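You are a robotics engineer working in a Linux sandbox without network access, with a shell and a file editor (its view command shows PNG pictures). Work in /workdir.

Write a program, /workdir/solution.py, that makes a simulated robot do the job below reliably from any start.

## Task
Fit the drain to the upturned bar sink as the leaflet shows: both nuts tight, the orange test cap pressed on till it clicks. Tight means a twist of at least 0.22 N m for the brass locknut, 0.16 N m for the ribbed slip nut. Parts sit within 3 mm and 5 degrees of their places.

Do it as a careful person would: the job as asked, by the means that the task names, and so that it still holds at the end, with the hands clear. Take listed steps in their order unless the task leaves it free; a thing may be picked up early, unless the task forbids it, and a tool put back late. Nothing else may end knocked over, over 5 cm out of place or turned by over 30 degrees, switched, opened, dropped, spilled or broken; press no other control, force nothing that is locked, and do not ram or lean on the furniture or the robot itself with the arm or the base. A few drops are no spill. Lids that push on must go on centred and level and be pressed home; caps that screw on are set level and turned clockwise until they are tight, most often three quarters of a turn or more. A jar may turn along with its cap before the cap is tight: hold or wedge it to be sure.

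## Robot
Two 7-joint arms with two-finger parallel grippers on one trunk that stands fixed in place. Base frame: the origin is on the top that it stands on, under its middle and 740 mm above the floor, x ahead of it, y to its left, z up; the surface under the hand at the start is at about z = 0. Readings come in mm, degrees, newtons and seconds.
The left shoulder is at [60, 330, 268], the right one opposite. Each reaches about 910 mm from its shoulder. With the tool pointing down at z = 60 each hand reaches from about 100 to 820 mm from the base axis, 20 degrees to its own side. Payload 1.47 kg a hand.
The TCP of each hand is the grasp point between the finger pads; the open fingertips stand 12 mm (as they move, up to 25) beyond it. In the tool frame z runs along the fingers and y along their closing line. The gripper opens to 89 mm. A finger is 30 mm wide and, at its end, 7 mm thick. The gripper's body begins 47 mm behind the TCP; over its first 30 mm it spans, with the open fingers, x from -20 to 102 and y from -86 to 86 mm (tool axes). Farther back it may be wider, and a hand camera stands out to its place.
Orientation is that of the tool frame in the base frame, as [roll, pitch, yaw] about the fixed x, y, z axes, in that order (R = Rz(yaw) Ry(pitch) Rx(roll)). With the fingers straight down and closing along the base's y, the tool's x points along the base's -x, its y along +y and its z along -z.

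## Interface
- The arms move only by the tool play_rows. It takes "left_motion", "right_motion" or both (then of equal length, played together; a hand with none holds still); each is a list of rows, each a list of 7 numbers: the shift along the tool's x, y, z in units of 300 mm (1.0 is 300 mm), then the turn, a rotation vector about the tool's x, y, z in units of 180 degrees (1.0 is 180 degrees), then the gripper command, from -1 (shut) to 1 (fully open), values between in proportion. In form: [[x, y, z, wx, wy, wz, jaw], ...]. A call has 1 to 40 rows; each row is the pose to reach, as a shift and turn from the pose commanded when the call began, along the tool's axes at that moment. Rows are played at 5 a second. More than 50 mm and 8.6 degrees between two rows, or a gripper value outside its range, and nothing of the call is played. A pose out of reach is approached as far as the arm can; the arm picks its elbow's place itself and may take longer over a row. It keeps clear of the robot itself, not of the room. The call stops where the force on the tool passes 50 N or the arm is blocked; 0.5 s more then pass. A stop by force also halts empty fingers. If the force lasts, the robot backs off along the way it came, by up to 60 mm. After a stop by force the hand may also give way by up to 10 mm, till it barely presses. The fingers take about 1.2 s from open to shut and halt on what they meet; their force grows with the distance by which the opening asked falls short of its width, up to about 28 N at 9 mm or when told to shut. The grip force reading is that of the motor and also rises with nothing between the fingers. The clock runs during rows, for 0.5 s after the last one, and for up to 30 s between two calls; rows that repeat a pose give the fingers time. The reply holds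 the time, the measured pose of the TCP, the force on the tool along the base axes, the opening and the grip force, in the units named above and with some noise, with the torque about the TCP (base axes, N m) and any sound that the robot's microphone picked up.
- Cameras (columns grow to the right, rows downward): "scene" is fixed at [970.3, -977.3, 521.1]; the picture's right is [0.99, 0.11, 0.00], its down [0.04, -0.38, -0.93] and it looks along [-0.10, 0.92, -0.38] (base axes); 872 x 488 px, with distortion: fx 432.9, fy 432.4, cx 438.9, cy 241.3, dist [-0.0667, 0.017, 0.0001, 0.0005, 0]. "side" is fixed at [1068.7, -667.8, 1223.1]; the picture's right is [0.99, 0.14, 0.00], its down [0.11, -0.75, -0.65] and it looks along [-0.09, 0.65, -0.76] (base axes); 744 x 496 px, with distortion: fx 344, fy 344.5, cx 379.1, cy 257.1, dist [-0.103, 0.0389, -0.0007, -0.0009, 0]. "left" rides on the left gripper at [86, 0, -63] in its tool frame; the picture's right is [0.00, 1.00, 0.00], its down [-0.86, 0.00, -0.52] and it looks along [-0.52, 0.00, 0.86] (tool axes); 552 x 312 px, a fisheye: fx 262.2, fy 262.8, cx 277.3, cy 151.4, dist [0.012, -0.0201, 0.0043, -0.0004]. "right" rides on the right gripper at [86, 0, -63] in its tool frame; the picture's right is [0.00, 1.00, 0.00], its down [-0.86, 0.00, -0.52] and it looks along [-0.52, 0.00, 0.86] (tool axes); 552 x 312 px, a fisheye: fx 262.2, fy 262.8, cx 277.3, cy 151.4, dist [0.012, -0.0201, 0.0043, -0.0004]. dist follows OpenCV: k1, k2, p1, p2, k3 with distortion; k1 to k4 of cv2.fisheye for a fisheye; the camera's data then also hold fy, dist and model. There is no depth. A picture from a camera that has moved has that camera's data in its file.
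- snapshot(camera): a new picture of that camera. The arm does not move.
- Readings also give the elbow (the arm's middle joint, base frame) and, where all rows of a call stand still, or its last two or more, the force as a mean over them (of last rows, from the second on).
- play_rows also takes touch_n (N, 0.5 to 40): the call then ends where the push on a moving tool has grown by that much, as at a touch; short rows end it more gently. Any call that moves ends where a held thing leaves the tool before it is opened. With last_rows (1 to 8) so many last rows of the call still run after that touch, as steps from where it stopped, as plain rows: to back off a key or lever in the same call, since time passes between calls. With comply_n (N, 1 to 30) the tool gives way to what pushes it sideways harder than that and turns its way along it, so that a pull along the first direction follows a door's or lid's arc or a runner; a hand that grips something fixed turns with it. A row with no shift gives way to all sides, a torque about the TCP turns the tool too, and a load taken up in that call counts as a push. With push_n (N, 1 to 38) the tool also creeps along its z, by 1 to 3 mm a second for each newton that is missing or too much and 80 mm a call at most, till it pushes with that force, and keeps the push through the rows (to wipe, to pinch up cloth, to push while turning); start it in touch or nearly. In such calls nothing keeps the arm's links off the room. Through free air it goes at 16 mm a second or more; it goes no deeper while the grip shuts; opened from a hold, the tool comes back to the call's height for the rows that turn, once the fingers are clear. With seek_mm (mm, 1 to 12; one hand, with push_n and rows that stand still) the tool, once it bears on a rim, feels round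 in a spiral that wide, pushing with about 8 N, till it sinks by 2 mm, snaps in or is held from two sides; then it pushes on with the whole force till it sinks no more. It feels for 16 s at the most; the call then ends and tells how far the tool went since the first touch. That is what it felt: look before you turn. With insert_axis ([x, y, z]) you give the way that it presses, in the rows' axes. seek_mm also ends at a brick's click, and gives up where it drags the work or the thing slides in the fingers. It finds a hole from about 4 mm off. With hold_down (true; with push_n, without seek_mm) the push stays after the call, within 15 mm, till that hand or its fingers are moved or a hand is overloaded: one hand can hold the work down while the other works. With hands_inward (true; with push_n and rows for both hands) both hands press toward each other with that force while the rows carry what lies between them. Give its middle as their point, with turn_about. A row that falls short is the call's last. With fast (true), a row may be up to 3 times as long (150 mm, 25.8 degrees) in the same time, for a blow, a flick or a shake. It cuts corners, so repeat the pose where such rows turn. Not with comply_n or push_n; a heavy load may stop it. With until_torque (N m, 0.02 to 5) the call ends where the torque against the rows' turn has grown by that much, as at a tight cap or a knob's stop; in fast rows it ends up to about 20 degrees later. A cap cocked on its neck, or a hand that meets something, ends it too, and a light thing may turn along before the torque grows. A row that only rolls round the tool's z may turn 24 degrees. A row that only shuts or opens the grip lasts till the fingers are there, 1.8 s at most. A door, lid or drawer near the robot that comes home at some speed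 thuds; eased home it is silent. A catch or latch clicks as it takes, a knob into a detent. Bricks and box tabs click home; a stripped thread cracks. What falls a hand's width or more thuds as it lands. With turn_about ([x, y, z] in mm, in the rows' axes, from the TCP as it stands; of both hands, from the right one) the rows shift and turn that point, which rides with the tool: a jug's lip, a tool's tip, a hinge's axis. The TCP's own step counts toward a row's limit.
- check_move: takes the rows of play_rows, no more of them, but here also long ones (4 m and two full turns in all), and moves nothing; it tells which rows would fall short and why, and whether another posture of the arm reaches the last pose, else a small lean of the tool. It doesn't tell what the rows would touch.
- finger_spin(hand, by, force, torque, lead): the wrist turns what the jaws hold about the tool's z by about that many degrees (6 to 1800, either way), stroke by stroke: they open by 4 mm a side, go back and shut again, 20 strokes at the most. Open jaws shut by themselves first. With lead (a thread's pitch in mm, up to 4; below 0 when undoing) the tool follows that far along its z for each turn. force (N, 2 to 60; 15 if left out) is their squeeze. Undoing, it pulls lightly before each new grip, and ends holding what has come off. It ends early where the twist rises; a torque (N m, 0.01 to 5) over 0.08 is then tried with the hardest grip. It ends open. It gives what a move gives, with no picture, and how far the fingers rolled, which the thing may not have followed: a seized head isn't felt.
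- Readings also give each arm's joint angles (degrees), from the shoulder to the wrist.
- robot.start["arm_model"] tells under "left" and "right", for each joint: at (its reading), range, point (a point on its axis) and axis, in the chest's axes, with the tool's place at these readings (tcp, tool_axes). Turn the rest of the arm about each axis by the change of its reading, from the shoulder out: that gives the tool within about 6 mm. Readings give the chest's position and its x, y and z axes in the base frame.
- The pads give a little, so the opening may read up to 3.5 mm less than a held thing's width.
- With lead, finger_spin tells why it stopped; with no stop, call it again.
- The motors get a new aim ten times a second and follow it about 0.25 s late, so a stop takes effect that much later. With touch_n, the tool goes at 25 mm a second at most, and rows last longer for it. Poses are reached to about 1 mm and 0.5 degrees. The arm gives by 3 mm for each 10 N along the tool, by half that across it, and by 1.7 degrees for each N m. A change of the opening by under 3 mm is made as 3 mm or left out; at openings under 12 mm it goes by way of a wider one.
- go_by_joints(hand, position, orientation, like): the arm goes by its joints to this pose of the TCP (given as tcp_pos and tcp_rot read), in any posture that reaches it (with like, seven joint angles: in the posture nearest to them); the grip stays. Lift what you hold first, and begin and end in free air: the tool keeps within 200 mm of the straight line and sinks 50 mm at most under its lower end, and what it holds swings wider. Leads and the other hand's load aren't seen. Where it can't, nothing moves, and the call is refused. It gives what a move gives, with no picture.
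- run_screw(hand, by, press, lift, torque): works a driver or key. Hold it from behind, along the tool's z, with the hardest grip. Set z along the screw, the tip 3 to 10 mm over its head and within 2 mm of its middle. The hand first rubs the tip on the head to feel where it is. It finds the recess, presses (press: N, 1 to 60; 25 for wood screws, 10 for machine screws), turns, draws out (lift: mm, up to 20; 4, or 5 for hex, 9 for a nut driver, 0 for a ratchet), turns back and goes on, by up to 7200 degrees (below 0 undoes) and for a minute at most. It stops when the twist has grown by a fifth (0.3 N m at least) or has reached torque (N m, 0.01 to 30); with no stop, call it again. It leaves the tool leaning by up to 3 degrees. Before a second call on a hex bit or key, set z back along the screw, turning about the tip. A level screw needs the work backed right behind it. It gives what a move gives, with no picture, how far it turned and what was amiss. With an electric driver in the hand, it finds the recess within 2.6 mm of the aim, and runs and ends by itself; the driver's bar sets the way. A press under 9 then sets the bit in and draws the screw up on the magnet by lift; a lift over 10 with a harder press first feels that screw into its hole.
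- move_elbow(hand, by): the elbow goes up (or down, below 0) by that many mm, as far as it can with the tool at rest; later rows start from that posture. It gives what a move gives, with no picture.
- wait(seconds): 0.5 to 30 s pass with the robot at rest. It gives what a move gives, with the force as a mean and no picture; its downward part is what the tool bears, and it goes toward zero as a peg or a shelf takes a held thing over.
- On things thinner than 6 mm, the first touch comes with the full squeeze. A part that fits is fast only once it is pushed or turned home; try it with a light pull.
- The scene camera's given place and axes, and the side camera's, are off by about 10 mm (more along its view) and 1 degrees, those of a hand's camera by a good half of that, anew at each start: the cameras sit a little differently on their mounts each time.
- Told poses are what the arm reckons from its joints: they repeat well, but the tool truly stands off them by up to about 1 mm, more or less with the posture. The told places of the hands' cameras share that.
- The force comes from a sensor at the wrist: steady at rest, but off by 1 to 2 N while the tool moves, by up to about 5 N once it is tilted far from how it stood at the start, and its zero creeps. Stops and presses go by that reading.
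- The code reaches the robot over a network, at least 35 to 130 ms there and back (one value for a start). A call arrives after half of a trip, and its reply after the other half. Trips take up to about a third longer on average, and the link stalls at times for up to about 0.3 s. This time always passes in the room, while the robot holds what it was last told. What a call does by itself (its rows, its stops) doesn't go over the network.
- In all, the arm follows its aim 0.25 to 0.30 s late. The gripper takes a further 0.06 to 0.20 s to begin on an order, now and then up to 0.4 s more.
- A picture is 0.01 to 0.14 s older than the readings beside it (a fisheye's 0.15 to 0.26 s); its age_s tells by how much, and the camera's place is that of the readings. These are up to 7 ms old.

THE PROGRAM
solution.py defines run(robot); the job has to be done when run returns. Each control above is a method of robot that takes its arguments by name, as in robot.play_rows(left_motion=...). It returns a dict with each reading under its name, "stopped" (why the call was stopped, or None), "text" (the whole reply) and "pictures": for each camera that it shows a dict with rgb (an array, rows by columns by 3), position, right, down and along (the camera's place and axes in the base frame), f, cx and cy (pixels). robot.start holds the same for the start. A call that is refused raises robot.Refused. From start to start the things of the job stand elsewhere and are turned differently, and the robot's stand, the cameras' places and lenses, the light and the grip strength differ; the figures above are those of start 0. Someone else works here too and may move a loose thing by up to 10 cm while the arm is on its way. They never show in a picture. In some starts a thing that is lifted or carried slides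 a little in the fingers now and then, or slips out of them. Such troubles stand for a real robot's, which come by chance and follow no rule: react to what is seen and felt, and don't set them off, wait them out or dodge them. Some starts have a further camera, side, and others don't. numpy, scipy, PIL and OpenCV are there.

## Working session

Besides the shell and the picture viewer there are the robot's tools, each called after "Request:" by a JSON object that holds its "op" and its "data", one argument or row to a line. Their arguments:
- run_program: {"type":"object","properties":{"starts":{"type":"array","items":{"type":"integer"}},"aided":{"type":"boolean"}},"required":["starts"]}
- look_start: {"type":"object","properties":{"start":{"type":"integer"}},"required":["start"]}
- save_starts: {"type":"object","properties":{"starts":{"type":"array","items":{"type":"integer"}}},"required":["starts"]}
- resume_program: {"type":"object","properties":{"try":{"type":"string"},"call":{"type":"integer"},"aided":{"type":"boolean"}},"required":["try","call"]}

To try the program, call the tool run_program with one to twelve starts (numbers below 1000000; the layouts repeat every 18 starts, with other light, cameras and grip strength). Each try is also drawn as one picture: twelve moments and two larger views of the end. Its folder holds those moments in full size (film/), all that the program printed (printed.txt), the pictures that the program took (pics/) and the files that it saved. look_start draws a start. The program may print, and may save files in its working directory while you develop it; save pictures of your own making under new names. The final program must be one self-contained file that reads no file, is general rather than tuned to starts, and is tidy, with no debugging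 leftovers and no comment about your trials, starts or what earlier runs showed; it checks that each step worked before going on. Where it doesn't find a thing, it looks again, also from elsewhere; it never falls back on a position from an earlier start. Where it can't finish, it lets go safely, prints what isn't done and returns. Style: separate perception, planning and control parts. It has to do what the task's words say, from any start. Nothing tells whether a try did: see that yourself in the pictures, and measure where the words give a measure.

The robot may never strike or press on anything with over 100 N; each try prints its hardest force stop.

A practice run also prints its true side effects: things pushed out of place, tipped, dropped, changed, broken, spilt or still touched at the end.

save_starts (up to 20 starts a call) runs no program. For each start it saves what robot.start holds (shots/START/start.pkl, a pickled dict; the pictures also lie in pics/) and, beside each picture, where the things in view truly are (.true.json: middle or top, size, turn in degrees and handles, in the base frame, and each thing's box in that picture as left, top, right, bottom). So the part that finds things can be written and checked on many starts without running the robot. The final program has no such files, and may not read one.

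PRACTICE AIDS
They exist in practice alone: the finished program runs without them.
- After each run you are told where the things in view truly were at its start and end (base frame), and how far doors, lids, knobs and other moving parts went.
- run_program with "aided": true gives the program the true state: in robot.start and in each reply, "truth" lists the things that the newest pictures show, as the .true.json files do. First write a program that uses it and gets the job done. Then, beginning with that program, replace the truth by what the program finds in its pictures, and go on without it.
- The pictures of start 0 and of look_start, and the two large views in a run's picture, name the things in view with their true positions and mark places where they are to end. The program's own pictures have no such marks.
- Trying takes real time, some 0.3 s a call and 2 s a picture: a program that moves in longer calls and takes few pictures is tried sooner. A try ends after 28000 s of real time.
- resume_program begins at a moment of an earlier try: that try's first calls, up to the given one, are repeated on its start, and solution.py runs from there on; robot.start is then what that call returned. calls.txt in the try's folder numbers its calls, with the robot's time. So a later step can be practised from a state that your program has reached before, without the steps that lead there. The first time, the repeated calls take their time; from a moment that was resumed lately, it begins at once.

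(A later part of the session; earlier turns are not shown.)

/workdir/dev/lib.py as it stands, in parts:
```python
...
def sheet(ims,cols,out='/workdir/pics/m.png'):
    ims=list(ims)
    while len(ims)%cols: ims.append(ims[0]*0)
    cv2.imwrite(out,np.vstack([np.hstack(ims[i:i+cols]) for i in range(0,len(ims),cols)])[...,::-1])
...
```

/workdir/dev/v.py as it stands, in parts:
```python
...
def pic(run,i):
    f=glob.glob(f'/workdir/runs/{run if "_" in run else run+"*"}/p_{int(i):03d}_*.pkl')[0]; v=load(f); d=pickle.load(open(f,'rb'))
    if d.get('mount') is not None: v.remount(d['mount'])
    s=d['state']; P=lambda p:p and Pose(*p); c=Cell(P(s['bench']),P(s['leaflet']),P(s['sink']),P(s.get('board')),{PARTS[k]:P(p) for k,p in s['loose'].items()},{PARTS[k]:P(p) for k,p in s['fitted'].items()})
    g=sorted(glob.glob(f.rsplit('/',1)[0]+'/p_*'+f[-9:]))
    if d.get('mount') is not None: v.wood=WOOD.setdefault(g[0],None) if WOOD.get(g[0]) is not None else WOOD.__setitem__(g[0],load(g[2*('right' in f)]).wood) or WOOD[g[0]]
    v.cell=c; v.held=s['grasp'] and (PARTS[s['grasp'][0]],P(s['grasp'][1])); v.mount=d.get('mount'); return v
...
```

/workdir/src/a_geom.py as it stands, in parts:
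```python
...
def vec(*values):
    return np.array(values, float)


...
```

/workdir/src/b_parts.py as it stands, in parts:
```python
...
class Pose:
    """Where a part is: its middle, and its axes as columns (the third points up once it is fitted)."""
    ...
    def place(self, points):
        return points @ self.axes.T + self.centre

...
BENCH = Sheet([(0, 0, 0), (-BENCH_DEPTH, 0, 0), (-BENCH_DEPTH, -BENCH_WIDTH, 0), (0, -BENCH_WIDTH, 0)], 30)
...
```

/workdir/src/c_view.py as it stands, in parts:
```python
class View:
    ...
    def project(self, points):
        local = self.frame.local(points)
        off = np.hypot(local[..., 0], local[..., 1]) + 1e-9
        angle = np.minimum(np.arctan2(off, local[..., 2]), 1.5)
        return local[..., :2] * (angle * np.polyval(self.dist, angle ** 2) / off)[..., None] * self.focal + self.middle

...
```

```bash
cd /workdir; cat src/j_fitter.py
```

```text
@dataclass
class Grasp:
    part: Part
    arm: Arm
    held: Pose    # the part in the tool frame
    origin: Pose  # the tool when it took the part
    width: float
    failed_yaws: list = field(default_factory=list)


class Fitter:
    """The handwork: taking, placing, screwing down and pressing on."""
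    SNUG, MOST_TURNS, HARDEST_PRESS = 0.15, 5.0, 44.0

    def __init__(self, mover, scout):
        self.mover, self.scout, self.cell = mover, scout, mover.cell
        self.grasp = None
        self.failed_grasps, self.placeable, self.last_seen = [], {}, {}
        self.tamp_angles = itertools.cycle((0, 0, 90, 45))

    def take(self, part, for_spigot=True):
        """Pick a part up, as a rule in such a way that it can go on the spigot."""
        cell, views = self.cell, []

        def suits(arm, option):
            return not for_spigot or self.can_place(arm, part, cell.loose[part].within(option.poses[-1]))

        self.last_seen[part] = cell.loose[part].centre
        across = bearing(cell.bench.axes[:, 0]) if self.on_rails(part) else None
        arm = self.go_to_part(part, across, suits)
        for _ in range(6):
            self.scout.look_closer(arm, part, views)
            across = rail_bearing(views[0], cell.loose[part]) - 90 if self.on_rails(part) else None
            option = self.nearby_grasp(arm, part, across, suits)
            if option is None:
                arm, views = self.go_to_part(part, across, suits), []
                continue
            was_near = np.linalg.norm(option.poses[1].centre - arm.tool.centre) < 8
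            arm.settle(option.poses[1])
            if was_near:
                return self.close_on(arm, part, option)
        raise Setback(f"the {part.name} is not seen in the same place twice")

    def on_rails(self, part):
        return part in RINGS and abs(part.shape.lowest(self.cell.loose[part]) - RAIL_TOP) < 5

    def can_place(self, arm, part, held):
        """Whether the arm could bring the part to the spigot, held like that."""
        if part is WASHER and held.tilt < 180 - WASHER_LEAN:
            return False
        key = arm.name, part, round(bearing(held.axis[[0, 2]]) / 6)
        if key not in self.placeable:
            self.placeable[key] = self.mover.planner.least_cost(place_options(self.cell, part, held), [arm]) < np.inf
        return self.placeable[key]

    def go_to_part(self, part, across, suits):
        if self.cell.loose[part].tilt > (120 if part is TAILPIECE else 60):
            raise Setback(f"the {part.name} lies the wrong way up")
        arm = self.mover.start(grasp_options(self.cell, part, across, self.failed_grasps), self.mover.arms, accept=suits).arm
        arm.grip(part.width + PRE_OPEN)
        return arm

    def nearby_grasp(self, arm, part, across, suits):
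        """The best grasp that a short straight move leads to, or None."""
        options, tool = grasp_options(self.cell, part, across, self.failed_grasps), arm.tool
        turns = [np.linalg.norm(turn_between(tool.axes, option.poses[1].axes)) for option in options]
        near = [(option.cost + 0.8 * angle, option) for option, angle in zip(options, turns)
                if angle < 35 and np.linalg.norm(np.cross(option.poses[1].centre - tool.centre, tool.axis)) < 45]
        for _, option in sorted(near, key=lambda pair: pair[0]):
            if self.mover.is_clear(arm, option.poses[1:]) and suits(arm, option):
                return option
        return None

    def close_on(self, arm, part, option):
        """Go down round the part, grip it, lift it and see that it has come along."""
        pose, above, goal = self.cell.loose[part], arm.aim, option.poses[2]
        self.failed_grasps.append(goal)
        if arm.feel(goal.within(option.poses[1]).carried_by(above), step=3.0, force=4.0):
            arm.move(arm.aim.drawn_back(0.5))
            if (goal.centre - arm.tool.centre) @ goal.axis > option.scope + 1.0:
                arm.move(above)
                raise Setback(f"a finger met something beside the {part.name}")
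        if part.shape.high < 3 and pose.tilt < 8 and not self.on_rails(part):
            arm.grip(part.width + 6)
            arm.feel(arm.aim.raised(-4.0), force=2.5)  # a thin ring needs the fingertips right on the top that it lies on
        held = pose.within(arm.tool)
        arm.grip(0.0)
        if abs(arm.opening - part.width) > (6.0 if part.offset else 3.5):
            arm.grip(part.width + PRE_OPEN)
            arm.move(above)
            raise Setback(f"the fingers did not close on the {part.name}")
        self.failed_grasps.pop()
        if part.offset and self.on_rails(part):
            held = self.take_deeper(arm, part, held)
        self.grasp = Grasp(part, arm, Pose(vec(held.centre[0], -part.offset, held.centre[2]), held.axes), arm.tool, arm.opening)
        del self.cell.loose[part]
        on_stack = gap_xy(pose.centre, self.cell.sink.centre) < 12
        arm.move(arm.aim.raised(max(25, on_stack * (self.cell.stack_top() + 10 - part.shape.lowest(pose)))), step=8.0)
        arm.move(arm.aim.drawn_back(50))
        self.check_held(self.mover.look(arm))

    @staticmethod
    def take_deeper(arm, part, held):
        """Draw a ring that is held by its wall aside till the inner finger clears the rail, and take it lower down."""
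        height = arm.tool.centre[2]
        arm.shift(12.0 * arm.tool.axes[:, 1] + 0.5 * UP, step=4.0)
        arm.grip(part.width + 6)
        arm.feel(arm.aim.raised(-6.0))
        arm.grip(0.0)
        return held.carried_by(arm.tool).raised(height - arm.tool.centre[2]).within(arm.tool)

    def drag_out(self, part):
        """Draw a part away from the bowl's wall with a corner of the shut fingers."""
        plan = self.mover.start(drag_options(self.cell, part), self.mover.arms)
        arm, (above, near, down, away) = plan.arm, plan.option.poses
        arm.grip(0.0)
        arm.settle(near)
        arm.feel(down)
        arm.feel(Pose(at_height(away.centre, arm.aim.centre[2] - 0.4), away.axes), step=3.0, force=10.0)
        pose = self.cell.loose[part]
        self.cell.loose[part] = Pose(pose.centre + DRAG * unit(away.centre - down.centre), pose.axes)
        arm.move(arm.aim.raised(60))

    def check_grip(self):
        """Feel that the part is still between the fingers. One that has gone is looked for below the hand first."""
        grasp = self.grasp
        if grasp and grasp.arm.opening < max(grasp.width - 6, 0.4 * grasp.width):
            self.grasp, self.last_seen[grasp.part] = None, grasp.arm.tool.centre
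            raise Setback(f"the {grasp.part.name} is not in the hand")

    def check_held(self, view):
        """See how the part now sits between the fingers."""
        self.check_grip()
        sighting = sight_held(self.grasp.part, view, self.grasp.held)
        if sighting.score > self.scout.HELD:
            self.grasp.held = sighting.pose

    def lay_ready(self):
        """Lay the held part down again, so placed and turned that it can be taken for the spigot."""
        grasp = self.grasp

        def is_handy(arm, option):
            cell = replace(self.cell, loose={**self.cell.loose, grasp.part: grasp.held.carried_by(option.poses[-1])})
            options = [option for option in grasp_options(cell, grasp.part) if option.cost < 8]
            return self.mover.planner.least_cost(options, self.mover.arms) < 30

        self.set_down(lay_down_options(self.cell, grasp.part, grasp.held, grasp.origin), is_handy)

    def put_back(self):
        """Set the held part down where it was taken."""
        origin = self.grasp.origin
        self.set_down([Option(0.0, [origin.raised(25).drawn_back(70), origin.raised(25), origin])])

    def set_down(self, options, accept=None):
        grasp, arm = self.grasp, self.grasp.arm
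        above, near, down = self.mover.start(options, [arm], accept=accept).option.poses
        arm.move(near)
        arm.feel(down.raised(-4))
        self.cell.loose[grasp.part] = grasp.held.carried_by(arm.tool)
        self.release(arm)
        arm.move(arm.aim.drawn_back(70))

    def release(self, arm):
        arm.grip(self.grasp.part.width + PRE_OPEN)
        self.grasp = None

    def place(self):
        """Lower the held part onto the stack, let it go there and see how it rests."""
        cell, grasp = self.cell, self.grasp
        part, arm = grasp.part, grasp.arm
        self.mover.start(place_options(cell, part, grasp.held, grasp.failed_yaws), [arm])
        target, yaw = self.find_target(self.mover.look(arm)), bearing(arm.tool.axes[:, 1]) + 90
        grasp.failed_yaws.append(yaw)
        for probes in probe_groups(part):
            over, near, down = lowering(cell, part, grasp.held, target, yaw)
            if not self.mover.is_clear(arm, [over, near, down]):
                raise NoWay(f"the {part.name} cannot be lowered as it is held")
            arm.move(over)
            arm.settle(near)
            if self.lower(arm, down.within(near).carried_by(arm.aim), probes):
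                break
            arm.move(over)
            self.check_held(self.mover.look(arm))
        else:
            raise Setback(f"the {part.name} did not go on")
        cell.fitted[part] = grasp.held.carried_by(arm.tool)
        self.last_seen[part] = cell.sink.centre
        self.release(arm)
        back = max(cell.stack_top() + 75 - arm.aim.centre[2], 40)
        self.mover.move_clear(arm, [arm.aim.drawn_back(back), arm.aim.raised(back)])
        self.scout.inspect(self.mover.look(arm), part, part.rest)

    def find_target(self, view):
        """The middle of the stack's top, from a view past the held part."""
        cell, grasp = self.cell, self.grasp
        self.check_held(view)
        hiding = [(grasp.part.shape, grasp.held.carried_by(view.tool))]
        self.scout.check_stack(view, hiding)
        if TAILPIECE not in cell.fitted:
            return cell.sink.centre
        hiding += [(shape, pose) for shape, pose in cell.stack() if shape is not TAILPIECE.shape]
        tube = fit(TAILPIECE.shape, cell.fitted[TAILPIECE], [view], (1.5, 1.5, 0.1, 1, 1, 0.1), hiding)
        return tube.place(vec(0, 0, TAILPIECE.shape.high))

    def lower(self, arm, goal, probes):
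        """Feel the part down; where it bears on a rim, try again a little to the side."""
        part, held = self.grasp.part, self.grasp.held
        for offset in probes:
            aside = Pose(goal.centre + turn(UP, bearing(goal.axes[:, 1]) + 90) @ offset, goal.axes)
            arm.move(Pose(at_height(aside.centre, arm.aim.centre[2]), goal.axes))
            arm.feel(aside)
            if held.carried_by(arm.tool).centre[2] < part.release[1]:
                return True
            arm.move(arm.aim.raised(3.0))
        return False

    def tamp(self, part):
        """Push a ring that is hung up on the spigot down with the fingertips."""
        plan = self.mover.start(tamp_options(self.cell, part, next(self.tamp_angles)), self.mover.arms)
        arm, (above, near, *stages) = plan.arm, plan.option.poses
        arm.grip(TAMPS[0][0])
        arm.settle(near)
        aim = arm.aim
        for (opening, _), down in zip(TAMPS, stages):
            arm.grip(opening)
            arm.feel(down.within(near).carried_by(aim), step=2.5, force=8.0)
            arm.move(arm.aim.raised(2.0))
        arm.move(above)
        arm.grip(75.0)
        self.scout.inspect(self.mover.look(arm), part, part.rest)

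    def screw_down(self, part):
        """Turn a nut that rests on its thread stroke by stroke until it is tight; whether it is then seen on its seat."""
        thread, nut = THREADS[part], at_height(self.cell.sink.centre, self.cell.fitted[part].centre[2])
        plan = self.mover.start(wrench_options(part, Pose(nut, self.cell.fitted[part].axes)), self.mover.arms)
        arm, (far, near, first), stroke = plan.arm, plan.option.poses[:3], plan.option.scope
        arm.grip(part.width + 11)
        self.scout.check_stack(self.mover.look(arm))
        nut = at_height(self.cell.sink.centre, nut[2])
        wrench = Wrench(arm, part, nut, bearing(first.axes[:, 1]) + 90)
        arm.settle(wrench.pose().drawn_back(55))
        if not wrench.engage():
            arm.move(near)
            raise Setback(f"the fingers did not get round the {part.name}")
        if nut[2] < part.rest - 4:
            wrench.set_on_thread()
        tight = False
        while not tight and wrench.turned < 360 * self.MOST_TURNS:
            wrench.grip()
            tight = wrench.turn_to(stroke, until=self.SNUG) and wrench.tighten(stroke + STROKE_RESERVE)
            wrench.let_go()
            self.cell.fitted[part] = Pose(wrench.nut, turn(UP, wrench.yaw - wrench.angle + 22.5))
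            wrench.go_back()
        arm.move(wrench.pose().drawn_back(55))
        view = self.mover.look(arm)
        arm.move(far)
        self.scout.inspect(view, part, part.seat)
        return tight and self.cell.is_seated(part)

    def press_cap(self, snaps_before):
        """Press the cap home with the shut fingertips, harder and harder until it is heard to snap."""
        top = self.cell.fitted[CAP].place(vec(0, 0, CAP.shape.high))
        plan = self.mover.start(press_options(top), self.mover.arms)
        arm, (high, near, deep) = plan.arm, plan.option.poses
        arm.grip(0.0)
        arm.settle(near)
        idle = arm.force[2]
        arm.feel(near.raised(-12))
        for _ in range(14):
            push = arm.force[2] - idle
            if push > self.HARDEST_PRESS or (self.snaps() > snaps_before and push > 15):
                break
            if arm.play([arm.aim.raised(-2.0)] * 2):
                break
        arm.move(high)
        arm.grip(60.0)
        self.scout.inspect(self.mover.look(arm), CAP, CAP.seat)
        return self.cell.is_seated(CAP) and self.snaps() > snaps_before

    def free_arms(self):
        return [arm for arm in self.mover.arms if not self.grasp or arm is not self.grasp.arm]

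    def snaps(self):
        return sum(arm.snaps for arm in self.mover.arms)


class Wrench:
    """A hand used as a wrench on a nut. `angle` counts clockwise from where a stroke begins."""
    LAST_PACE, CREEP = 6.0, 1.5

    def __init__(self, arm, part, nut, yaw):
        self.arm, self.part, self.thread = arm, part, THREADS[part]
        self.nut, self.yaw, self.angle, self.turned = nut, yaw, 0.0, 0.0
        self.idle = 0.0

    def pose(self, angle=0.0, sunk=0.0):
        return wrench_pose(self.part, self.nut - sunk * UP, self.yaw - angle)

    def engage(self):
        self.arm.feel(self.pose(), step=3.0, force=5.0)
        return np.linalg.norm(self.arm.tool.centre - self.pose().centre) < 4

    def grip(self):
        self.idle = self.arm.twist_about(self.nut)
        self.arm.grip(0.0)
        if abs(self.arm.opening - self.part.width) > 5:
            self.let_go()
            raise Setback(f"the fingers did not close on the {self.part.name}")

    def let_go(self):
        self.arm.grip(self.part.width + 11)

    def set_on_thread(self):
        """Lift a nut that has dropped past its thread and set it on the start; one that is on the thread stays."""
        self.grip()
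        height = self.arm.tool.centre[2]
        self.arm.feel(self.pose().raised(self.part.rest + 3 - self.nut[2]))
        self.arm.feel(self.pose())
        self.nut = self.nut + UP * (self.arm.tool.centre[2] - height)
        self.let_go()
        self.arm.move(self.pose())

    def sinking(self, degrees):
        return min(self.thread.pitch * degrees / 360, self.nut[2] - self.part.seat)

    def turn_to(self, end, until):
        """Turn the nut on, following its thread; whether the twist rose by `until` before the end."""
        start = self.angle
        nearly_home = self.nut[2] - self.sinking(end - start) < self.part.seat + 1.5
        angles = np.linspace(start, end, int((end - start) / (self.LAST_PACE if nearly_home else self.thread.pace)) + 2)[1:]
        stopped = self.arm.play([self.pose(angle, self.sinking(angle - start)) for angle in angles], until_torque=until)
        self.advance(wrap(self.yaw - 90 - bearing(self.arm.tool.axes[:, 1]) - (start + end) / 2) + (start + end) / 2 if stopped else end)
        return stopped is not None

    def advance(self, angle):
        self.nut = self.nut - UP * self.sinking(angle - self.angle)
        self.turned, self.angle = self.turned + angle - self.angle, angle

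    def twist(self):
        return self.arm.twist_about(self.nut) - self.idle

    def tighten(self, end):
        """Creep on, leaning on the nut so that the sink stays put; whether the twist wanted was reached and kept."""
        firm_steps = 0
        while self.angle < end - self.CREEP:
            self.arm.play([self.pose(self.angle + self.CREEP, 2.5)])
            self.advance(self.angle + self.CREEP)
            twist = self.twist()
            if twist > self.thread.enough:
                self.arm.rest()
                twist = min(twist, self.twist())
            firm_steps += twist > self.thread.enough
            if twist > self.thread.twist or firm_steps == 4:
                return True
        return False

    def go_back(self):
        """Turn the open hand back to the stroke's start, or to the first of the nut's flats after it."""
        start = self.angle % 45 if self.part.shape.flats else 0.0
        angles = np.linspace(self.angle, start, int((self.angle - start) / (1.25 * self.thread.pace)) + 2)
        if self.arm.play([self.pose(angle) for angle in angles]):
            raise Setback(f"the open hand caught on the {self.part.name}")
        self.angle = start
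```

```bash
cd /workdir; cat src/k_job.py; cat dev/trace.py dev/drops.py dev/v.py dev/ed.py dev/res.py
```

```text
class Job:
    """The steps in the leaflet's order; a step that does not work out is tried again from what is then seen."""
    MOST_SETBACKS = 14

    def __init__(self, robot):
        readings = dict(robot.start)
        self.cell = Cell()
        self.mover = Mover(self.cell, Arm(robot, readings, "right"), Arm(robot, readings, "left"))
        self.scout = Scout(self.mover)
        self.fitter = Fitter(self.mover, self.scout)
        self.done = []
        self.snaps_before_cap = 0

    def run(self):
        try:
            self.persist(self.scout.survey)
            self.persist(self.mover.unhook)
            self.persist(self.scout.calibrate_left)
            for part in PARTS:
                self.persist(lambda: self.fit(part), lambda: self.start_afresh(part))
                self.done.append(part)
                print(f"Fitted: {part.name}.")
        except Setback as setback:
            print(f"Stopped: {setback}. Not done: {', '.join(part.name for part in PARTS if part not in self.done)}.")
        self.clear_hands()

    def persist(self, step, start_afresh=None):
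        """Try a step until it works out, afresh after every third setback."""
        for setbacks in itertools.count():
            try:
                for arm in self.mover.arms if setbacks else ():
                    self.mover.withdraw(arm)
                if start_afresh and setbacks and setbacks % 3 == 0:
                    start_afresh()
                return step()
            except Setback as setback:
                if setbacks == self.MOST_SETBACKS:
                    raise
                print(f"Setback: {setback}.")

    def start_afresh(self, part):
        """Empty the hands, put the arms away and forget where the part and the sink were seen."""
        self.clear_hands()
        self.cell.loose.pop(part, None)
        self.scout.sink_lost = True

    def pick_up(self, part):
        """Take the part, if possible in such a way that it can go on the spigot; draw it out first where it is hemmed in."""
        for for_spigot in (True, False):
            with suppress(NoWay):
                return self.fitter.take(part, for_spigot)
        self.fitter.drag_out(part)
        return self.fitter.take(part, for_spigot=False)

    def fetch(self, part):
        fitter = self.fitter
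        if fitter.grasp is None:
            self.pick_up(part)
        if not fitter.can_place(fitter.grasp.arm, part, fitter.grasp.held):
            fitter.lay_ready()
            fitter.take(part)

    def fit(self, part):
        cell, fitter = self.cell, self.fitter
        fitter.check_grip()
        if self.scout.sink_lost:
            self.scout.find_sink_again(fitter.free_arms())
        if not (fitter.grasp or part in cell.loose or part in cell.fitted):
            self.scout.search(part, fitter.last_seen.get(part))
        if part not in cell.fitted:
            self.fetch(part)
            self.snaps_before_cap = fitter.snaps()
            fitter.place()
        if part in RINGS and not cell.rests_well(part):
            fitter.tamp(part)
        if not cell.rests_well(part):
            if part not in RINGS:
                cell.loose[part] = cell.fitted.pop(part)
            raise Setback(f"the {part.name} is hung up")
        if part in THREADS and not fitter.screw_down(part):
            raise Setback(f"the {part.name} is not tight on its seat")
        if part is CAP and not fitter.press_cap(self.snaps_before_cap):
            raise Setback("the cap did not snap on")

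    def clear_hands(self):
        try:
            if self.fitter.grasp:
                self.fitter.put_back()
            for arm in self.mover.arms:
                self.mover.withdraw(arm)
                if self.cell.unhooked:
                    self.mover.park(arm)
        except Setback as setback:
            print(f"The hands could not be put away: {setback}.")


def run(robot):
    Job(robot).run()


# ---- development tracing (not part of the final file)
import pickle,time,builtins,traceback,sys
np.set_printoptions(precision=1,suppress=True,linewidth=250)
NAMES={GASKET:'rubber gasket',FRICTION_RING:'friction ring',LOCKNUT:'brass locknut',WASHER:'tailpiece washer',TAILPIECE:'flanged tailpiece',SLIP_NUT:'ribbed slip nut',CAP:'test cap'}
LOG=open('log.txt','w',buffering=1); _print=print
class Spy:
    def __init__(s,robot): s.r=robot; s.Refused=robot.Refused; s.start=robot.start; s.last=dict(robot.start); s.n=0; s.calls=0; s.T={t['name']:t for t in robot.start.get('truth',[])}; s.job=None
    def __getattr__(s,name):
        def f(**k):
            s.calls+=1
            try: r=getattr(s.r,name)(**k)
            except s.Refused as e: log('   REFUSED',name,str(e)[:300]); raise
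            s.last.update(r); s.T.update({t['name']:t for t in r.get('truth',[]) or []})
            if name=='snapshot':
                s.n+=1; cam=k['camera']; a=getattr(s.job.mover,cam,None); tag='/'.join(x.name for x in traceback.extract_stack()[-6:-3])
                pickle.dump({'pic':r['pictures'][cam],'tag':tag[-28:],'mount':a and a.mount,'state':dump_state(s.job),'read':{a:b for a,b in s.last.items() if a!='pictures'}},open(f'p_{s.n:03d}_{cam}.pkl','wb'))
            else:
                ex=[l[:150] for l in r['text'].split('\n') if not l.startswith(('left_','right_','chest','time','taken')) and 'joints allow' not in l and 'so far' not in l and 'as much as was asked' not in l and 'amount asked' not in l]
                if r.get('stopped') and 'touch_n' not in k and 'until_torque' not in k: log('   stopped',name,r['stopped'])
                if ex:
                    log('   text',name,ex)
                    if any('leant' in e or 'struck' in e for e in ex): _print('CONTACT',s.calls,ex)
            return r
        return f
def dump_state(j):
    c=j.cell; P=lambda p:p and (p.centre,p.axes); g=j.fitter.grasp
    return dict(bench=P(c.bench),leaflet=P(c.leaflet),sink=P(c.sink),board=P(c.board),loose={PARTS.index(k):P(v) for k,v in c.loose.items()},fitted={PARTS.index(k):P(v) for k,v in c.fitted.items()},grasp=g and (PARTS.index(g.part),P(g.held)))
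def log(*a): _print('#%d p%d %.0fs'%(SPY.calls,SPY.n,SPY.last.get('time',0)),*a,file=LOG)
def print(*a):
    log('>>',*a)
    if not str(a[0]).startswith('Fitted'): _print('#%d'%SPY.calls,*a)
def show(x):
    if isinstance(x,Pose): return '%s t%.1f y%.0f'%(x.centre,x.tilt,bearing(x.axes[:,0]))
    if isinstance(x,Sighting): return '%s s=%.2f'%(show(x.pose),x.score)
    if isinstance(x,Plan): return '%s c%.0f/%.0f q%s %s'%(x.arm.name,x.cost,x.option.cost,x.posture.round().astype(int),show(x.option.poses[-1]))
    if isinstance(x,Option): return 'opt c%.0f %s'%(x.cost,show(x.poses[-1]))
    if isinstance(x,(Part,Arm)): return x.name
    if isinstance(x,(tuple,list)): return '('+', '.join(show(y) for y in x[:3])+')'
    if isinstance(x,(float,np.floating)): return '%.2f'%x
    if isinstance(x,(View,Cell)): return ''
    return str(x)
def true(part,r=None):
    t=SPY.T.get(NAMES.get(part,part)); return '| err %s t%s y%s'%(r.pose.centre-vec(*t['centre'])-(70*UP if 'sink' in t['name'] else 0),t['tilt'],t['yaw']) if t else ''
def hook(owner,name,after=None):
    f=owner[name] if isinstance(owner,dict) else getattr(owner,name)
    def g(*a,**k):
        t=time.process_time(); r=f(*a,**k); t=time.process_time()-t
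        log(name,after(r,*a) if after else show(r),'[%.0fs]'%t if t>3 else ''); return r
    owner.__setitem__(name,g) if isinstance(owner,dict) else setattr(owner,name,g)
def st(a): return '%s %s F%s w%.1f'%(a.name,a.tool.centre,a.force,a.opening)
G=globals()
for n in ('find_sink','find_leaflet','find_bench','calibrate','rail_bearing','find_board','leaflet_shift'): hook(G,n)
hook(G,'sight_stack',lambda r,*a:show(r)+true('upturned bar sink',r))
hook(G,'sight_again',lambda r,p,*a:p.name+' '+show(r)+true(p,r)); hook(G,'sight_on_stack',lambda r,p,*a:p.name+' '+show(r)+true(p,r))
hook(G,'sight_held',lambda r,p,v,h:'%s from %s ax%.1f to %s ax%.1f'%(p.name,h.centre,57*h.axis[0],show(r),57*r.pose.axis[0])+(' | err %s t%s'%(r.pose.centre-v.tool.local(vec(*SPY.T[NAMES[p]]['centre'])),SPY.T[NAMES[p]]['tilt']) if NAMES[p] in SPY.T else ''))
hook(Mover,'pinch_leaflet',lambda r,m,s:st(m.right)); hook(Mover,'slide_leaflet',lambda r,m,s:st(m.right)); hook(Mover,'start'); hook(Mover,'park',lambda r,m,a,*k:'%s %s'%(r,a.name)); hook(Fitter,'nearby_grasp')
hook(G,'sight_on_sink',lambda r,p,*a:show(sorted(r,key=lambda s:-s.score))); hook(Scout,'note_loose',lambda r,s,*a:' '.join('%s%s%.0f'%(p.name[-4:],q.centre.round().astype(int),q.tilt) for p,q in s.cell.loose.items()))
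hook(Scout,'look_closer',lambda r,s,a,p,v:show(s.cell.loose[p]))
hook(Arm,'feel',lambda r,a,g,*k:'%s %s short %.1f'%(r,st(a),np.linalg.norm(g.centre-a.tool.centre)))
hook(Wrench,'grip',lambda r,w:st(w.arm)+' idle %.2f'%w.idle)
hook(Wrench,'advance',lambda r,w,a:'%.0f turned %.0f z%.1f tw %.2f F%s'%(a,w.turned,w.nut[2],w.arm.twist_about(w.nut)-w.idle,w.arm.force))
hook(Fitter,'press_cap'); hook(Fitter,'drag_out'); hook(Wrench,'set_on_thread',lambda r,w:show(w.nut[2])); hook(Fitter,'screw_down'); hook(Fitter,'tamp'); hook(Fitter,'lower'); hook(Wrench,'twist'); hook(Wrench,'tighten')
def run(robot):
    global SPY
    SPY=Spy(robot); job=SPY.job=Job(SPY); t=time.time()
    try: job.run()
    finally: _print('done %d/7, %d pictures, cpu %.0fs, wall %.0fs'%(len(job.done),SPY.n,time.process_time(),time.time()-t))

# ---- practice only: let go of parts on the way, to rehearse the recovery
DROPS={FRICTION_RING:1,WASHER:4}
_place=Fitter.place
def place(f):
    g=f.grasp; cell=f.cell
    if DROPS.get(g.part,0)>0:
        DROPS[g.part]-=1; rng=np.random.default_rng(int(abs(cell.sink.centre[0])*1000)+SPY.calls)
        away=unit(at_height(g.origin.centre-cell.sink.centre,0)); d=rng.choice([45,70,95,125,140,160,220] if g.part is WASHER else [150,160])
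        spot=at_height(cell.sink.centre+turn(UP,rng.uniform(-25,25))@away*d,rng.uniform(185,235) if d<170 else 130)
        f.mover.start([Option(0.0,[tool_holding(g.held,spot,y)]) for y in range(0,360,30)],[g.arm])
        g.arm.grip(g.part.width+12); g.arm.rest(2.0); g.arm.grip(0.0); f.mover.look(g.arm)
        t=SPY.T.get(NAMES[g.part]); print('DROPPED',g.part.name,'at',d,spot,'->',t and (t['centre'],t['tilt']),'sink',cell.sink.centre)
        f.check_grip()
    return _place(f)
Fitter.place=place
PARTS_ALL=list(PARTS)
_fit=Job.fit
def fit_(j,part):
    if PARTS.index(part)>PARTS.index(WASHER): return
    return _fit(j,part)
Job.fit=fit_
exec(open('/workdir/dev/lib.py').read())
NAMES={GASKET:'rubber gasket',FRICTION_RING:'friction ring',LOCKNUT:'brass locknut',WASHER:'tailpiece washer',TAILPIECE:'flanged tailpiece',SLIP_NUT:'ribbed slip nut',CAP:'test cap'}
WOOD={}
def pic(run,i):
    f=glob.glob(f'/workdir/runs/{run if "_" in run else run+"*"}/p_{int(i):03d}_*.pkl')[0]; v=load(f); d=pickle.load(open(f,'rb'))
    if d.get('mount') is not None: v.remount(d['mount'])
    s=d['state']; P=lambda p:p and Pose(*p); c=Cell(P(s['bench']),P(s['leaflet']),P(s['sink']),P(s.get('board')),{PARTS[k]:P(p) for k,p in s['loose'].items()},{PARTS[k]:P(p) for k,p in s['fitted'].items()})
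    g=sorted(glob.glob(f.rsplit('/',1)[0]+'/p_*'+f[-9:]))
    if d.get('mount') is not None: v.wood=WOOD.setdefault(g[0],None) if WOOD.get(g[0]) is not None else WOOD.__setitem__(g[0],load(g[2*('right' in f)]).wood) or WOOD[g[0]]
    v.cell=c; v.held=s['grasp'] and (PARTS[s['grasp'][0]],P(s['grasp'][1])); v.mount=d.get('mount'); return v
def tpose(v,part):
    t=v.truth[NAMES[part]]; return Pose(vec(*t['centre']),turn(UP,t['yaw'])@turn((t['tilt'],0,0)))
class Dummy:
    class Refused(Exception): pass
def job_at(run,i):
    v=pic(run,i); r=Dummy(); r.start=v.read; j=Job(r); c=j.cell; c.__dict__.update(v.cell.__dict__); c.unhooked=True
    c.rail_passed=j.mover.left.kin.clearance(j.mover.left.posture[None],[c.rail(300.0)])[0]>20; return j,v
def sub(f,*pairs):
    f='/workdir/'+f; s=open(f).read()
    for a,b in zip(pairs[::2],pairs[1::2]):
        assert s.count(a)==1,(f,a,s.count(a)); s=s.replace(a,b)
    open(f,'w').write(s)
def cut(f,a,b,new):
    f='/workdir/'+f; s=open(f).read(); assert s.count(a)==1,(a,s.count(a)); i=s.index(a); j=s.index(b,i+1) if b else len(s); open(f,'w').write(s[:i]+new+s[j:])
# res.py RUN PIC body.py : solution.py that restores the job's state as it was at picture PIC; prints the call to resume at
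import sys,glob,pickle,re,base64
run,n,body=sys.argv[1],int(sys.argv[2]),sys.argv[3]
fs=sorted(glob.glob(f'/workdir/runs/{run}/p_*.pkl'))[:n]; mounts={}
for f in fs:
    d=pickle.load(open(f,'rb')); mounts[f.split('_')[-1][:-4]]=d['mount']
keep={k:d['read'][k] for k in ('arm_model','chest position','chest axes')}
calls=[l.split()[0] for l in open(f'/workdir/runs/{run}/calls.txt') if 'snapshot' in l]
src=''.join(open(f).read() for f in sorted(glob.glob('/workdir/src/[a-y]_*.py')))+open('/workdir/dev/trace.py').read()
src+='\nSAVED=pickle.loads(__import__("base64").b64decode(%r))\n'%base64.b64encode(pickle.dumps((keep,mounts,d['state'],d['read'].get('truth',[]))))+'''
def restore(robot):
    keep,mounts,s,truth=SAVED; robot.start.update(keep); global SPY
    SPY=Spy(robot); SPY.T={**{t['name']:t for t in truth},**SPY.T}; job=SPY.job=Job(SPY); c=job.cell; P=lambda p:p and Pose(*p)
    c.bench,c.leaflet,c.sink,c.board=(P(s[k]) for k in ('bench','leaflet','sink','board')); c.loose={PARTS[k]:P(p) for k,p in s['loose'].items()}; c.fitted={PARTS[k]:P(p) for k,p in s['fitted'].items()}
    c.unhooked=True; c.rail_passed=job.mover.left.kin.clearance(job.mover.left.posture[None],[c.rail(300.0)])[0]>20
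    for a in job.mover.arms: a.mount=mounts.get(a.name)
    a=getattr(job.mover,%r)
    if s['grasp']: p=PARTS[s['grasp'][0]]; job.fitter.grasp=Grasp(p,a,P(s['grasp'][1]),a.tool,a.opening); a.asked_opening=0.0
    return job,a
def tr(p):
    t=SPY.T[NAMES.get(p,p)]; return '%%s t%%s y%%s'%%(t['centre'],t['tilt'],t['yaw'])
def run(robot): go(*restore(robot))
'''%fs[-1].split('_')[-1][:-4]+open(body).read()
open('/workdir/solution.py','w').write(src); print('call',calls[n-1])
```

```bash
cd /workdir; cat dev/lib.py dev/sum.py dev/mq.py; ls runs | tr '\n' ' '; grep -h find_bench runs/03[0-5]*/log.txt | head -0; for d in runs/0[23]*; do [ -f $d/log.txt ] && echo "$(basename $d) $(grep -m1 find_bench $d/log.txt | cut -d' ' -f4-) $(grep  find_leaflet $d/log.txt | tail -1| cut -d' ' -f5-)"; done | grep find_bench
```

```text
import sys,pickle,glob,json,time
sys.path.insert(0,'/workdir/dev')
for f in sorted(glob.glob('/workdir/src/[a-y]_*.py')): exec(compile(open(f).read(),f,'exec'))
from cam import start,truth
np.set_printoptions(precision=2,suppress=True,linewidth=200)
def rpy(r): return Rotation.from_euler('xyz', r, degrees=True).as_matrix()
def load(f,hand=None):
    d=pickle.load(open(f,'rb')); r=d['read']; hand=hand or f.split('_')[-1][:-4]
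    other='left' if hand=='right' else 'right'
    v=View(d['pic'],Pose(vec(*r[hand+'_tcp_pos']),rpy(r[hand+'_tcp_rot'])),r[hand+'_width'],Kinematics(r,other).blocks(vec(*r[other+'_joint angles']),0) if 'arm_model' in r else ())
    v.tag=d.get('tag'); v.read=r
    v.truth={t['name']:t for t in r.get('truth',[])}
    return v
def draw(view,items,size=150,scale=3,at=None,text=None):
    c=view.project(items[0][1].centre if at is None else at).round().astype(int); h=size//2
    im=cv2.copyMakeBorder(view.image.astype(np.uint8),400,400,400,400,0)[c[1]+400-h:c[1]+400+h,c[0]+400-h:c[0]+400+h]
    im=cv2.resize(im,None,fx=scale,fy=scale,interpolation=cv2.INTER_CUBIC)
    for k,(sh,po) in enumerate(items):
        o=Outline(sh,po,view,[it for j,it in enumerate(items) if j!=k])
        for p,ou in zip(o.pixels,o.outer):
            q=(p-c+h+0.5)*scale-0.5; cv2.circle(im,tuple(int(round(x*4)) for x in q),4,(0,255,0) if ou else (0,255,255),-1,cv2.LINE_AA,2)
    im=im[::-1,::-1].copy()
    if text: cv2.putText(im,text,(3,12),0,0.42,(255,255,0),1)
    return im
def sheet(ims,cols,out='/workdir/pics/m.png'):
    ims=list(ims)
    while len(ims)%cols: ims.append(ims[0]*0)
    cv2.imwrite(out,np.vstack([np.hstack(ims[i:i+cols]) for i in range(0,len(ims),cols)])[...,::-1])
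def fit_profile(make,vals,items,its=5,others=()):
    """items: list of (pose,views,slack); fits profile values jointly with the poses"""
    vals=np.array(vals,float); items=[list(i) for i in items]
    for it in range(its):
        sh=make(*vals); rows=[];rhs=[];W=[]; n=len(vals); N=n+6*len(items); P=np.zeros(N); P[:n]=0.3
        for k,I in enumerate(items):
            I[0]=fit(sh,I[0],I[1],I[2],others,reaches=(2,1.5)); P[n+6*k:n+6*k+6]=np.array(I[2],float)**-2
            for v in I[1]:
                o=Outline(sh,I[0],v,others)
                if len(o.points)<9: continue
                off,w=o.nearest_edges(2 if it<2 else 1.5); J=np.zeros((len(off),N))
                r=np.hypot(o.points[:,0],o.points[:,1]); 
                rr=r.copy()
                if sh.flats: rr=np.minimum(r,sh.radius)
                d=np.abs(rr[:,None]-sh.profile[:,0])*100+np.abs(o.points[:,2,None]-sh.profile[:,1]); vi=d.argmin(1); onv=d.min(1)<0.01
                for a in range(n):
                    dp=(make(*(vals+0.05*np.eye(n)[a])).profile-sh.profile)[vi]; dp[~onv,1]=0
                    q=o.points+np.column_stack([o.points[:,:2]/r[:,None]*dp[:,:1],dp[:,1]])
                    J[:,a]=np.sum((v.project(I[0].place(q))-o.pixels)*o.normals,1)/0.05
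                for a in range(6): J[:,n+6*k+a]=np.sum((v.project(I[0].nudged(0.05*np.eye(6)[a]).place(o.points))-o.pixels)*o.normals,1)/0.05
                rows.append(J);rhs.append(off);W.append(w/(1+(off/0.7)**2)**2)
        J=np.vstack(rows);y=np.concatenate(rhs);w=np.concatenate(W)
        x=np.linalg.solve(J.T*w@J+np.diag(P),J.T@(w*y)); vals+=x[:n]
        for k,I in enumerate(items): I[0]=I[0].nudged(x[n+6*k:n+6*k+6])
    return vals,[I[0] for I in items]
# compact summary of logs: sum.py 026 [027 ...]
import sys,glob,re,os
for d in [d for a in sys.argv[1:] for d in sorted(glob.glob('/workdir/runs/'+a+'*'))]:
    print('==',os.path.basename(d)); probes=0; tw=[]; notes=[]; low={}
    for l in open(d+'/log.txt'):
        l=l.strip(); w=l.split(); head=' '.join(w[:2]); k=w[3]
        if k=='start': probes=0
        if k=='feel': probes+=1
        if k=='lower' and (probes>1 or w[4]!='True'): notes.append('%s:probes%d'%(w[1],probes))
        if k=='tamp': notes.append(w[1]+':tamp')
        if k=='twist': tw.append(w[4])
        if k=='advance': turned=w[6]
        if k=='tighten': notes.append('T%s(%s)%s'%(turned,' '.join(x.replace('0.','.') for x in tw[-7:]),'' if w[4]=='True' else 'no')); tw=[]
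        if k in('text','stopped','REFUSED') and 'snap' not in l or k=='>>' and 'Fitted' not in l: print('  ',l[:220])
        m=re.search(r's=([\d.]+)',l)
        if m: low[k]=min(low.get(k,9),float(m[1]))
        m=re.search(r'err \[([^\]]*)\]',l)
        if m:
            e=[float(x) for x in m[1].split()]
            if max(abs(e[0]),abs(e[1]))>1.9 or abs(e[2])>2.2: print('  ',re.sub(r' +',' ',l)[:170])
        m=re.search(r'\[(\d+)s\]',l)
        if m and int(m[1])>12: notes.append('%s:%s cpu%s'%(w[1],k,m[1]))
    print('  ',' '.join(notes),'| min',' '.join('%s %.2f'%(k[6:],v) for k,v in low.items()),'| end',' '.join(w[:3]))
import glob,pickle,cv2,numpy as np,sys
# usage: mq.py run:idx,idx run:idx ...   (run = 018 or 022_start3)
ims=[]; full='-f' in sys.argv
for a in sys.argv[1:]:
    if a=='-f': continue
    run,idx=a.split(':')
    for i in idx.split(','):
        f=glob.glob(f'/workdir/runs/{run if "_" in run else run+"*"}/p_{int(i):03d}_*.pkl')[0]; d=pickle.load(open(f,'rb')); im=d['pic']['rgb']
        ims.append(cv2.putText((im if full else im[:,80:472]).copy(),f'{run}:{i} {d.get("tag","")}',(5,16),0,0.5,(255,255,0),1))
n=3 if full else 4
while len(ims)%n: ims.append(ims[0]*0)
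cv2.imwrite('/workdir/pics/m.png',np.vstack([np.hstack(ims[i:i+n]) for i in range(0,len(ims),n)])[...,::-1])
002_start0 003_start0 004_start0 005_start0 006_start0 007_start0 008_start0 009_start0 010_start0 011_start0 012_start0 013_start0 014_start0 015_start0 016_start0 017_start0 018_start0 019_start0 020_start0 021_start1 021_start10 021_start11 021_start12 021_start13 021_start15 021_start16 021_start17 021_start2 021_start4 021_start5 021_start7 022_start1 023_start1 024_start0 025_start0 026_start19 026_start20 026_start25 026_start28 027_start37 027_start38 027_start39 027_start40 027_start41 027_start43 027_start44 027_start46 028_start43 029_start41 030_start40 031_start43 032_start40 033_start55 033_start57 033_start58 033_start59 033_start61 033_start62 033_start63 033_start64 034_start72 034_start74 034_start78 034_start83 035_start84 035_start85 035_start86 035_start87 024_start0 find_bench ([696.9 655.2   0. ] t0.0 y0, 0.35)  ([198.6 -37.1   0. ] t0.0 y-0, 0.61) 
025_start0 find_bench ([696.7 654.4   0. ] t0.0 y0, 0.35)  ([198.5 -36.9   0. ] t0.0 y-0, 0.60) 
026_start19 find_bench ([698.4 654.9   0. ] t0.0 y0, 0.28)  ([189.5  51.4   0. ] t0.0 y-2, 0.69) 
026_start20 find_bench ([701.3 701.7   0. ] t0.0 y-0, 0.26)  ([197.  27.   0.] t0.0 y-0, 0.64) 
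026_start25 find_bench ([698. 657.   0.] t0.0 y0, 0.30)  ([211.9 -57.2   0. ] t0.0 y-6, 0.64) 
026_start28 find_bench ([699.3 655.2   0. ] t0.0 y-0, 0.37)  ([169.8 -30.7   0. ] t0.0 y-2, 0.60) 
027_start37 find_bench ([695.9 657.   -0. ] t0.0 y0, 0.32)  ([190.7  48.7   0. ] t0.0 y-1, 0.71) 
027_start38 find_bench ([698.2 705.8   0. ] t0.0 y0, 0.32)  ([197.6  27.4   0. ] t0.0 y0, 0.63) 
027_start39 find_bench ([699.4 655.3   0. ] t0.0 y-0, 0.29)  ([178.4 -20.3   0. ] t0.0 y5, 0.66) 
027_start40 find_bench ([1032.6  322.     0. ] t0.0 y-45, 0.30)  ([281.2 324.2   0. ] t0.0 y-44, 0.69) 
027_start41 find_bench ([698.8 653.4   0. ] t0.0 y0, 0.26)  ([191.8  27.7   0. ] t0.0 y-1, 0.65) 
027_start43 find_bench ([701.5 653.6   0. ] t0.0 y-0, 0.30)  ([210.7 -55.5   0. ] t0.0 y-6, 0.63) 
027_start44 find_bench ([697.8 562.    0. ] t0.0 y0, 0.29)  ([214.6  -8.8   0. ] t0.0 y0, 0.65) 
027_start46 find_bench ([695.8 659.6   0. ] t0.0 y0, 0.31)  ([170.7 -31.5   0. ] t0.0 y-2, 0.57) 
033_start55 find_bench ([697.9 652.6   0. ] t0.0 y0, 0.30)  ([190.1  49.3   0. ] t0.0 y-2, 0.70) 
033_start57 find_bench ([699.3 652.2   0. ] t0.0 y-0, 0.28)  ([175.9 -22.5   0. ] t0.0 y5, 0.61) 
033_start58 find_bench ([1028.9  323.4    0. ] t0.0 y-45, 0.32)  ([281.3 323.5   0. ] t0.0 y-45, 0.66) 
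033_start59 find_bench ([700.6 655.1   0. ] t0.0 y-0, 0.30)  ([192.   26.9   0. ] t0.0 y-1, 0.65) 
033_start61 find_bench ([699.1 652.    0. ] t0.0 y0, 0.30)  ([211.  -57.2   0. ] t0.0 y-6, 0.52) 
033_start62 find_bench ([697.9 652.6   0. ] t0.0 y0, 0.28)  ([214.3  -9.8   0. ] t0.0 y0, 0.63) 
033_start63 find_bench ([700.6 656.3   0. ] t0.0 y0, 0.32)  ([198.1 -41.1   0. ] t0.0 y-3, 0.63) 
033_start64 find_bench ([696.6 657.2   0. ] t0.0 y0, 0.29)  ([171.1 -32.1   0. ] t0.0 y-2, 0.60) 
034_start72 find_bench ([697.9 657.1   0. ] t0.0 y0, 0.31)  ([199.3 -36.    0. ] t0.0 y-0, 0.65) 
034_start74 find_bench ([698.6 615.6   0. ] t0.0 y0, 0.30)  ([197.1  29.1   0. ] t0.0 y-0, 0.67) 
034_start78 find_bench ([697.9 653.3   0. ] t0.0 y0, 0.30)  ([186.5 -16.4   0. ] t0.0 y2, 0.64) 
034_start83 find_bench ([699.2 655.1   0. ] t0.0 y0, 0.31)  ([192.7  -3.1   0. ] t0.0 y-5, 0.62) 
035_start84 find_bench ([699. 524.   0.] t0.0 y0, 0.32)  ([181.9  43.5   0. ] t0.0 y1, 0.70) 
035_start85 find_bench ([698.6 655.2   0. ] t0.0 y0, 0.34)  ([194.2  67.6   0. ] t0.0 y-2, 0.69) 
035_start86 find_bench ([699.1 706.6   0. ] t0.0 y-0, 0.31)  ([173.9  34.5   0. ] t0.0 y-3, 0.67) 
035_start87 find_bench ([691.7 655.8   0. ] t0.0 y1, 0.29)  ([180.4 -15.1   0. ] t0.0 y6, 0.64) 
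```

```bash
cd /workdir; cat > dev/b1.py <<'E'
exec(open('/workdir/dev/v.py').read())
ims=[]
for run,y in (('035_start84',706),('027_start44',655),('034_start74',706)):
    m=pic(run,7).mount if 'right' in glob.glob(f'runs/{run}/p_007*')[0] else None
    for i in (1,2,3):
        v=pic(run,i); im=v.image.astype(np.uint8).copy()
        for p in v.project(Pose(vec(699,y,0)).place(BENCH.points)): cv2.circle(im,tuple(int(x) for x in p),1,(0,255,0),-1)
        ims.append(im)
sheet(ims,3)
E
python dev/b1.py; ls shots | tr '\n' ' '; ls shots/84 shots/84/pics
```

```text
0 1 10 11 12 13 14 15 16 17 2 3 4 5 6 7 8 84 9 shots/84:
pics
start.pkl

shots/84/pics:
000_left.json
000_left.png
000_left.true.json
000_right.json
000_right.png
000_right.true.json
000_scene.json
000_scene.png
000_scene.true.json
000_side.json
000_side.png
000_side.true.jsonTraceback (most recent call last):
  File "/workdir/dev/b1.py", line 4, in <module>
    m=pic(run,7).mount if 'right' in glob.glob(f'runs/{run}/p_007*')[0] else None
                                     ~~~~~~~~~~~~~~~~~~~~~~~~~~~~~~~^^^
IndexError: list index out of range
```

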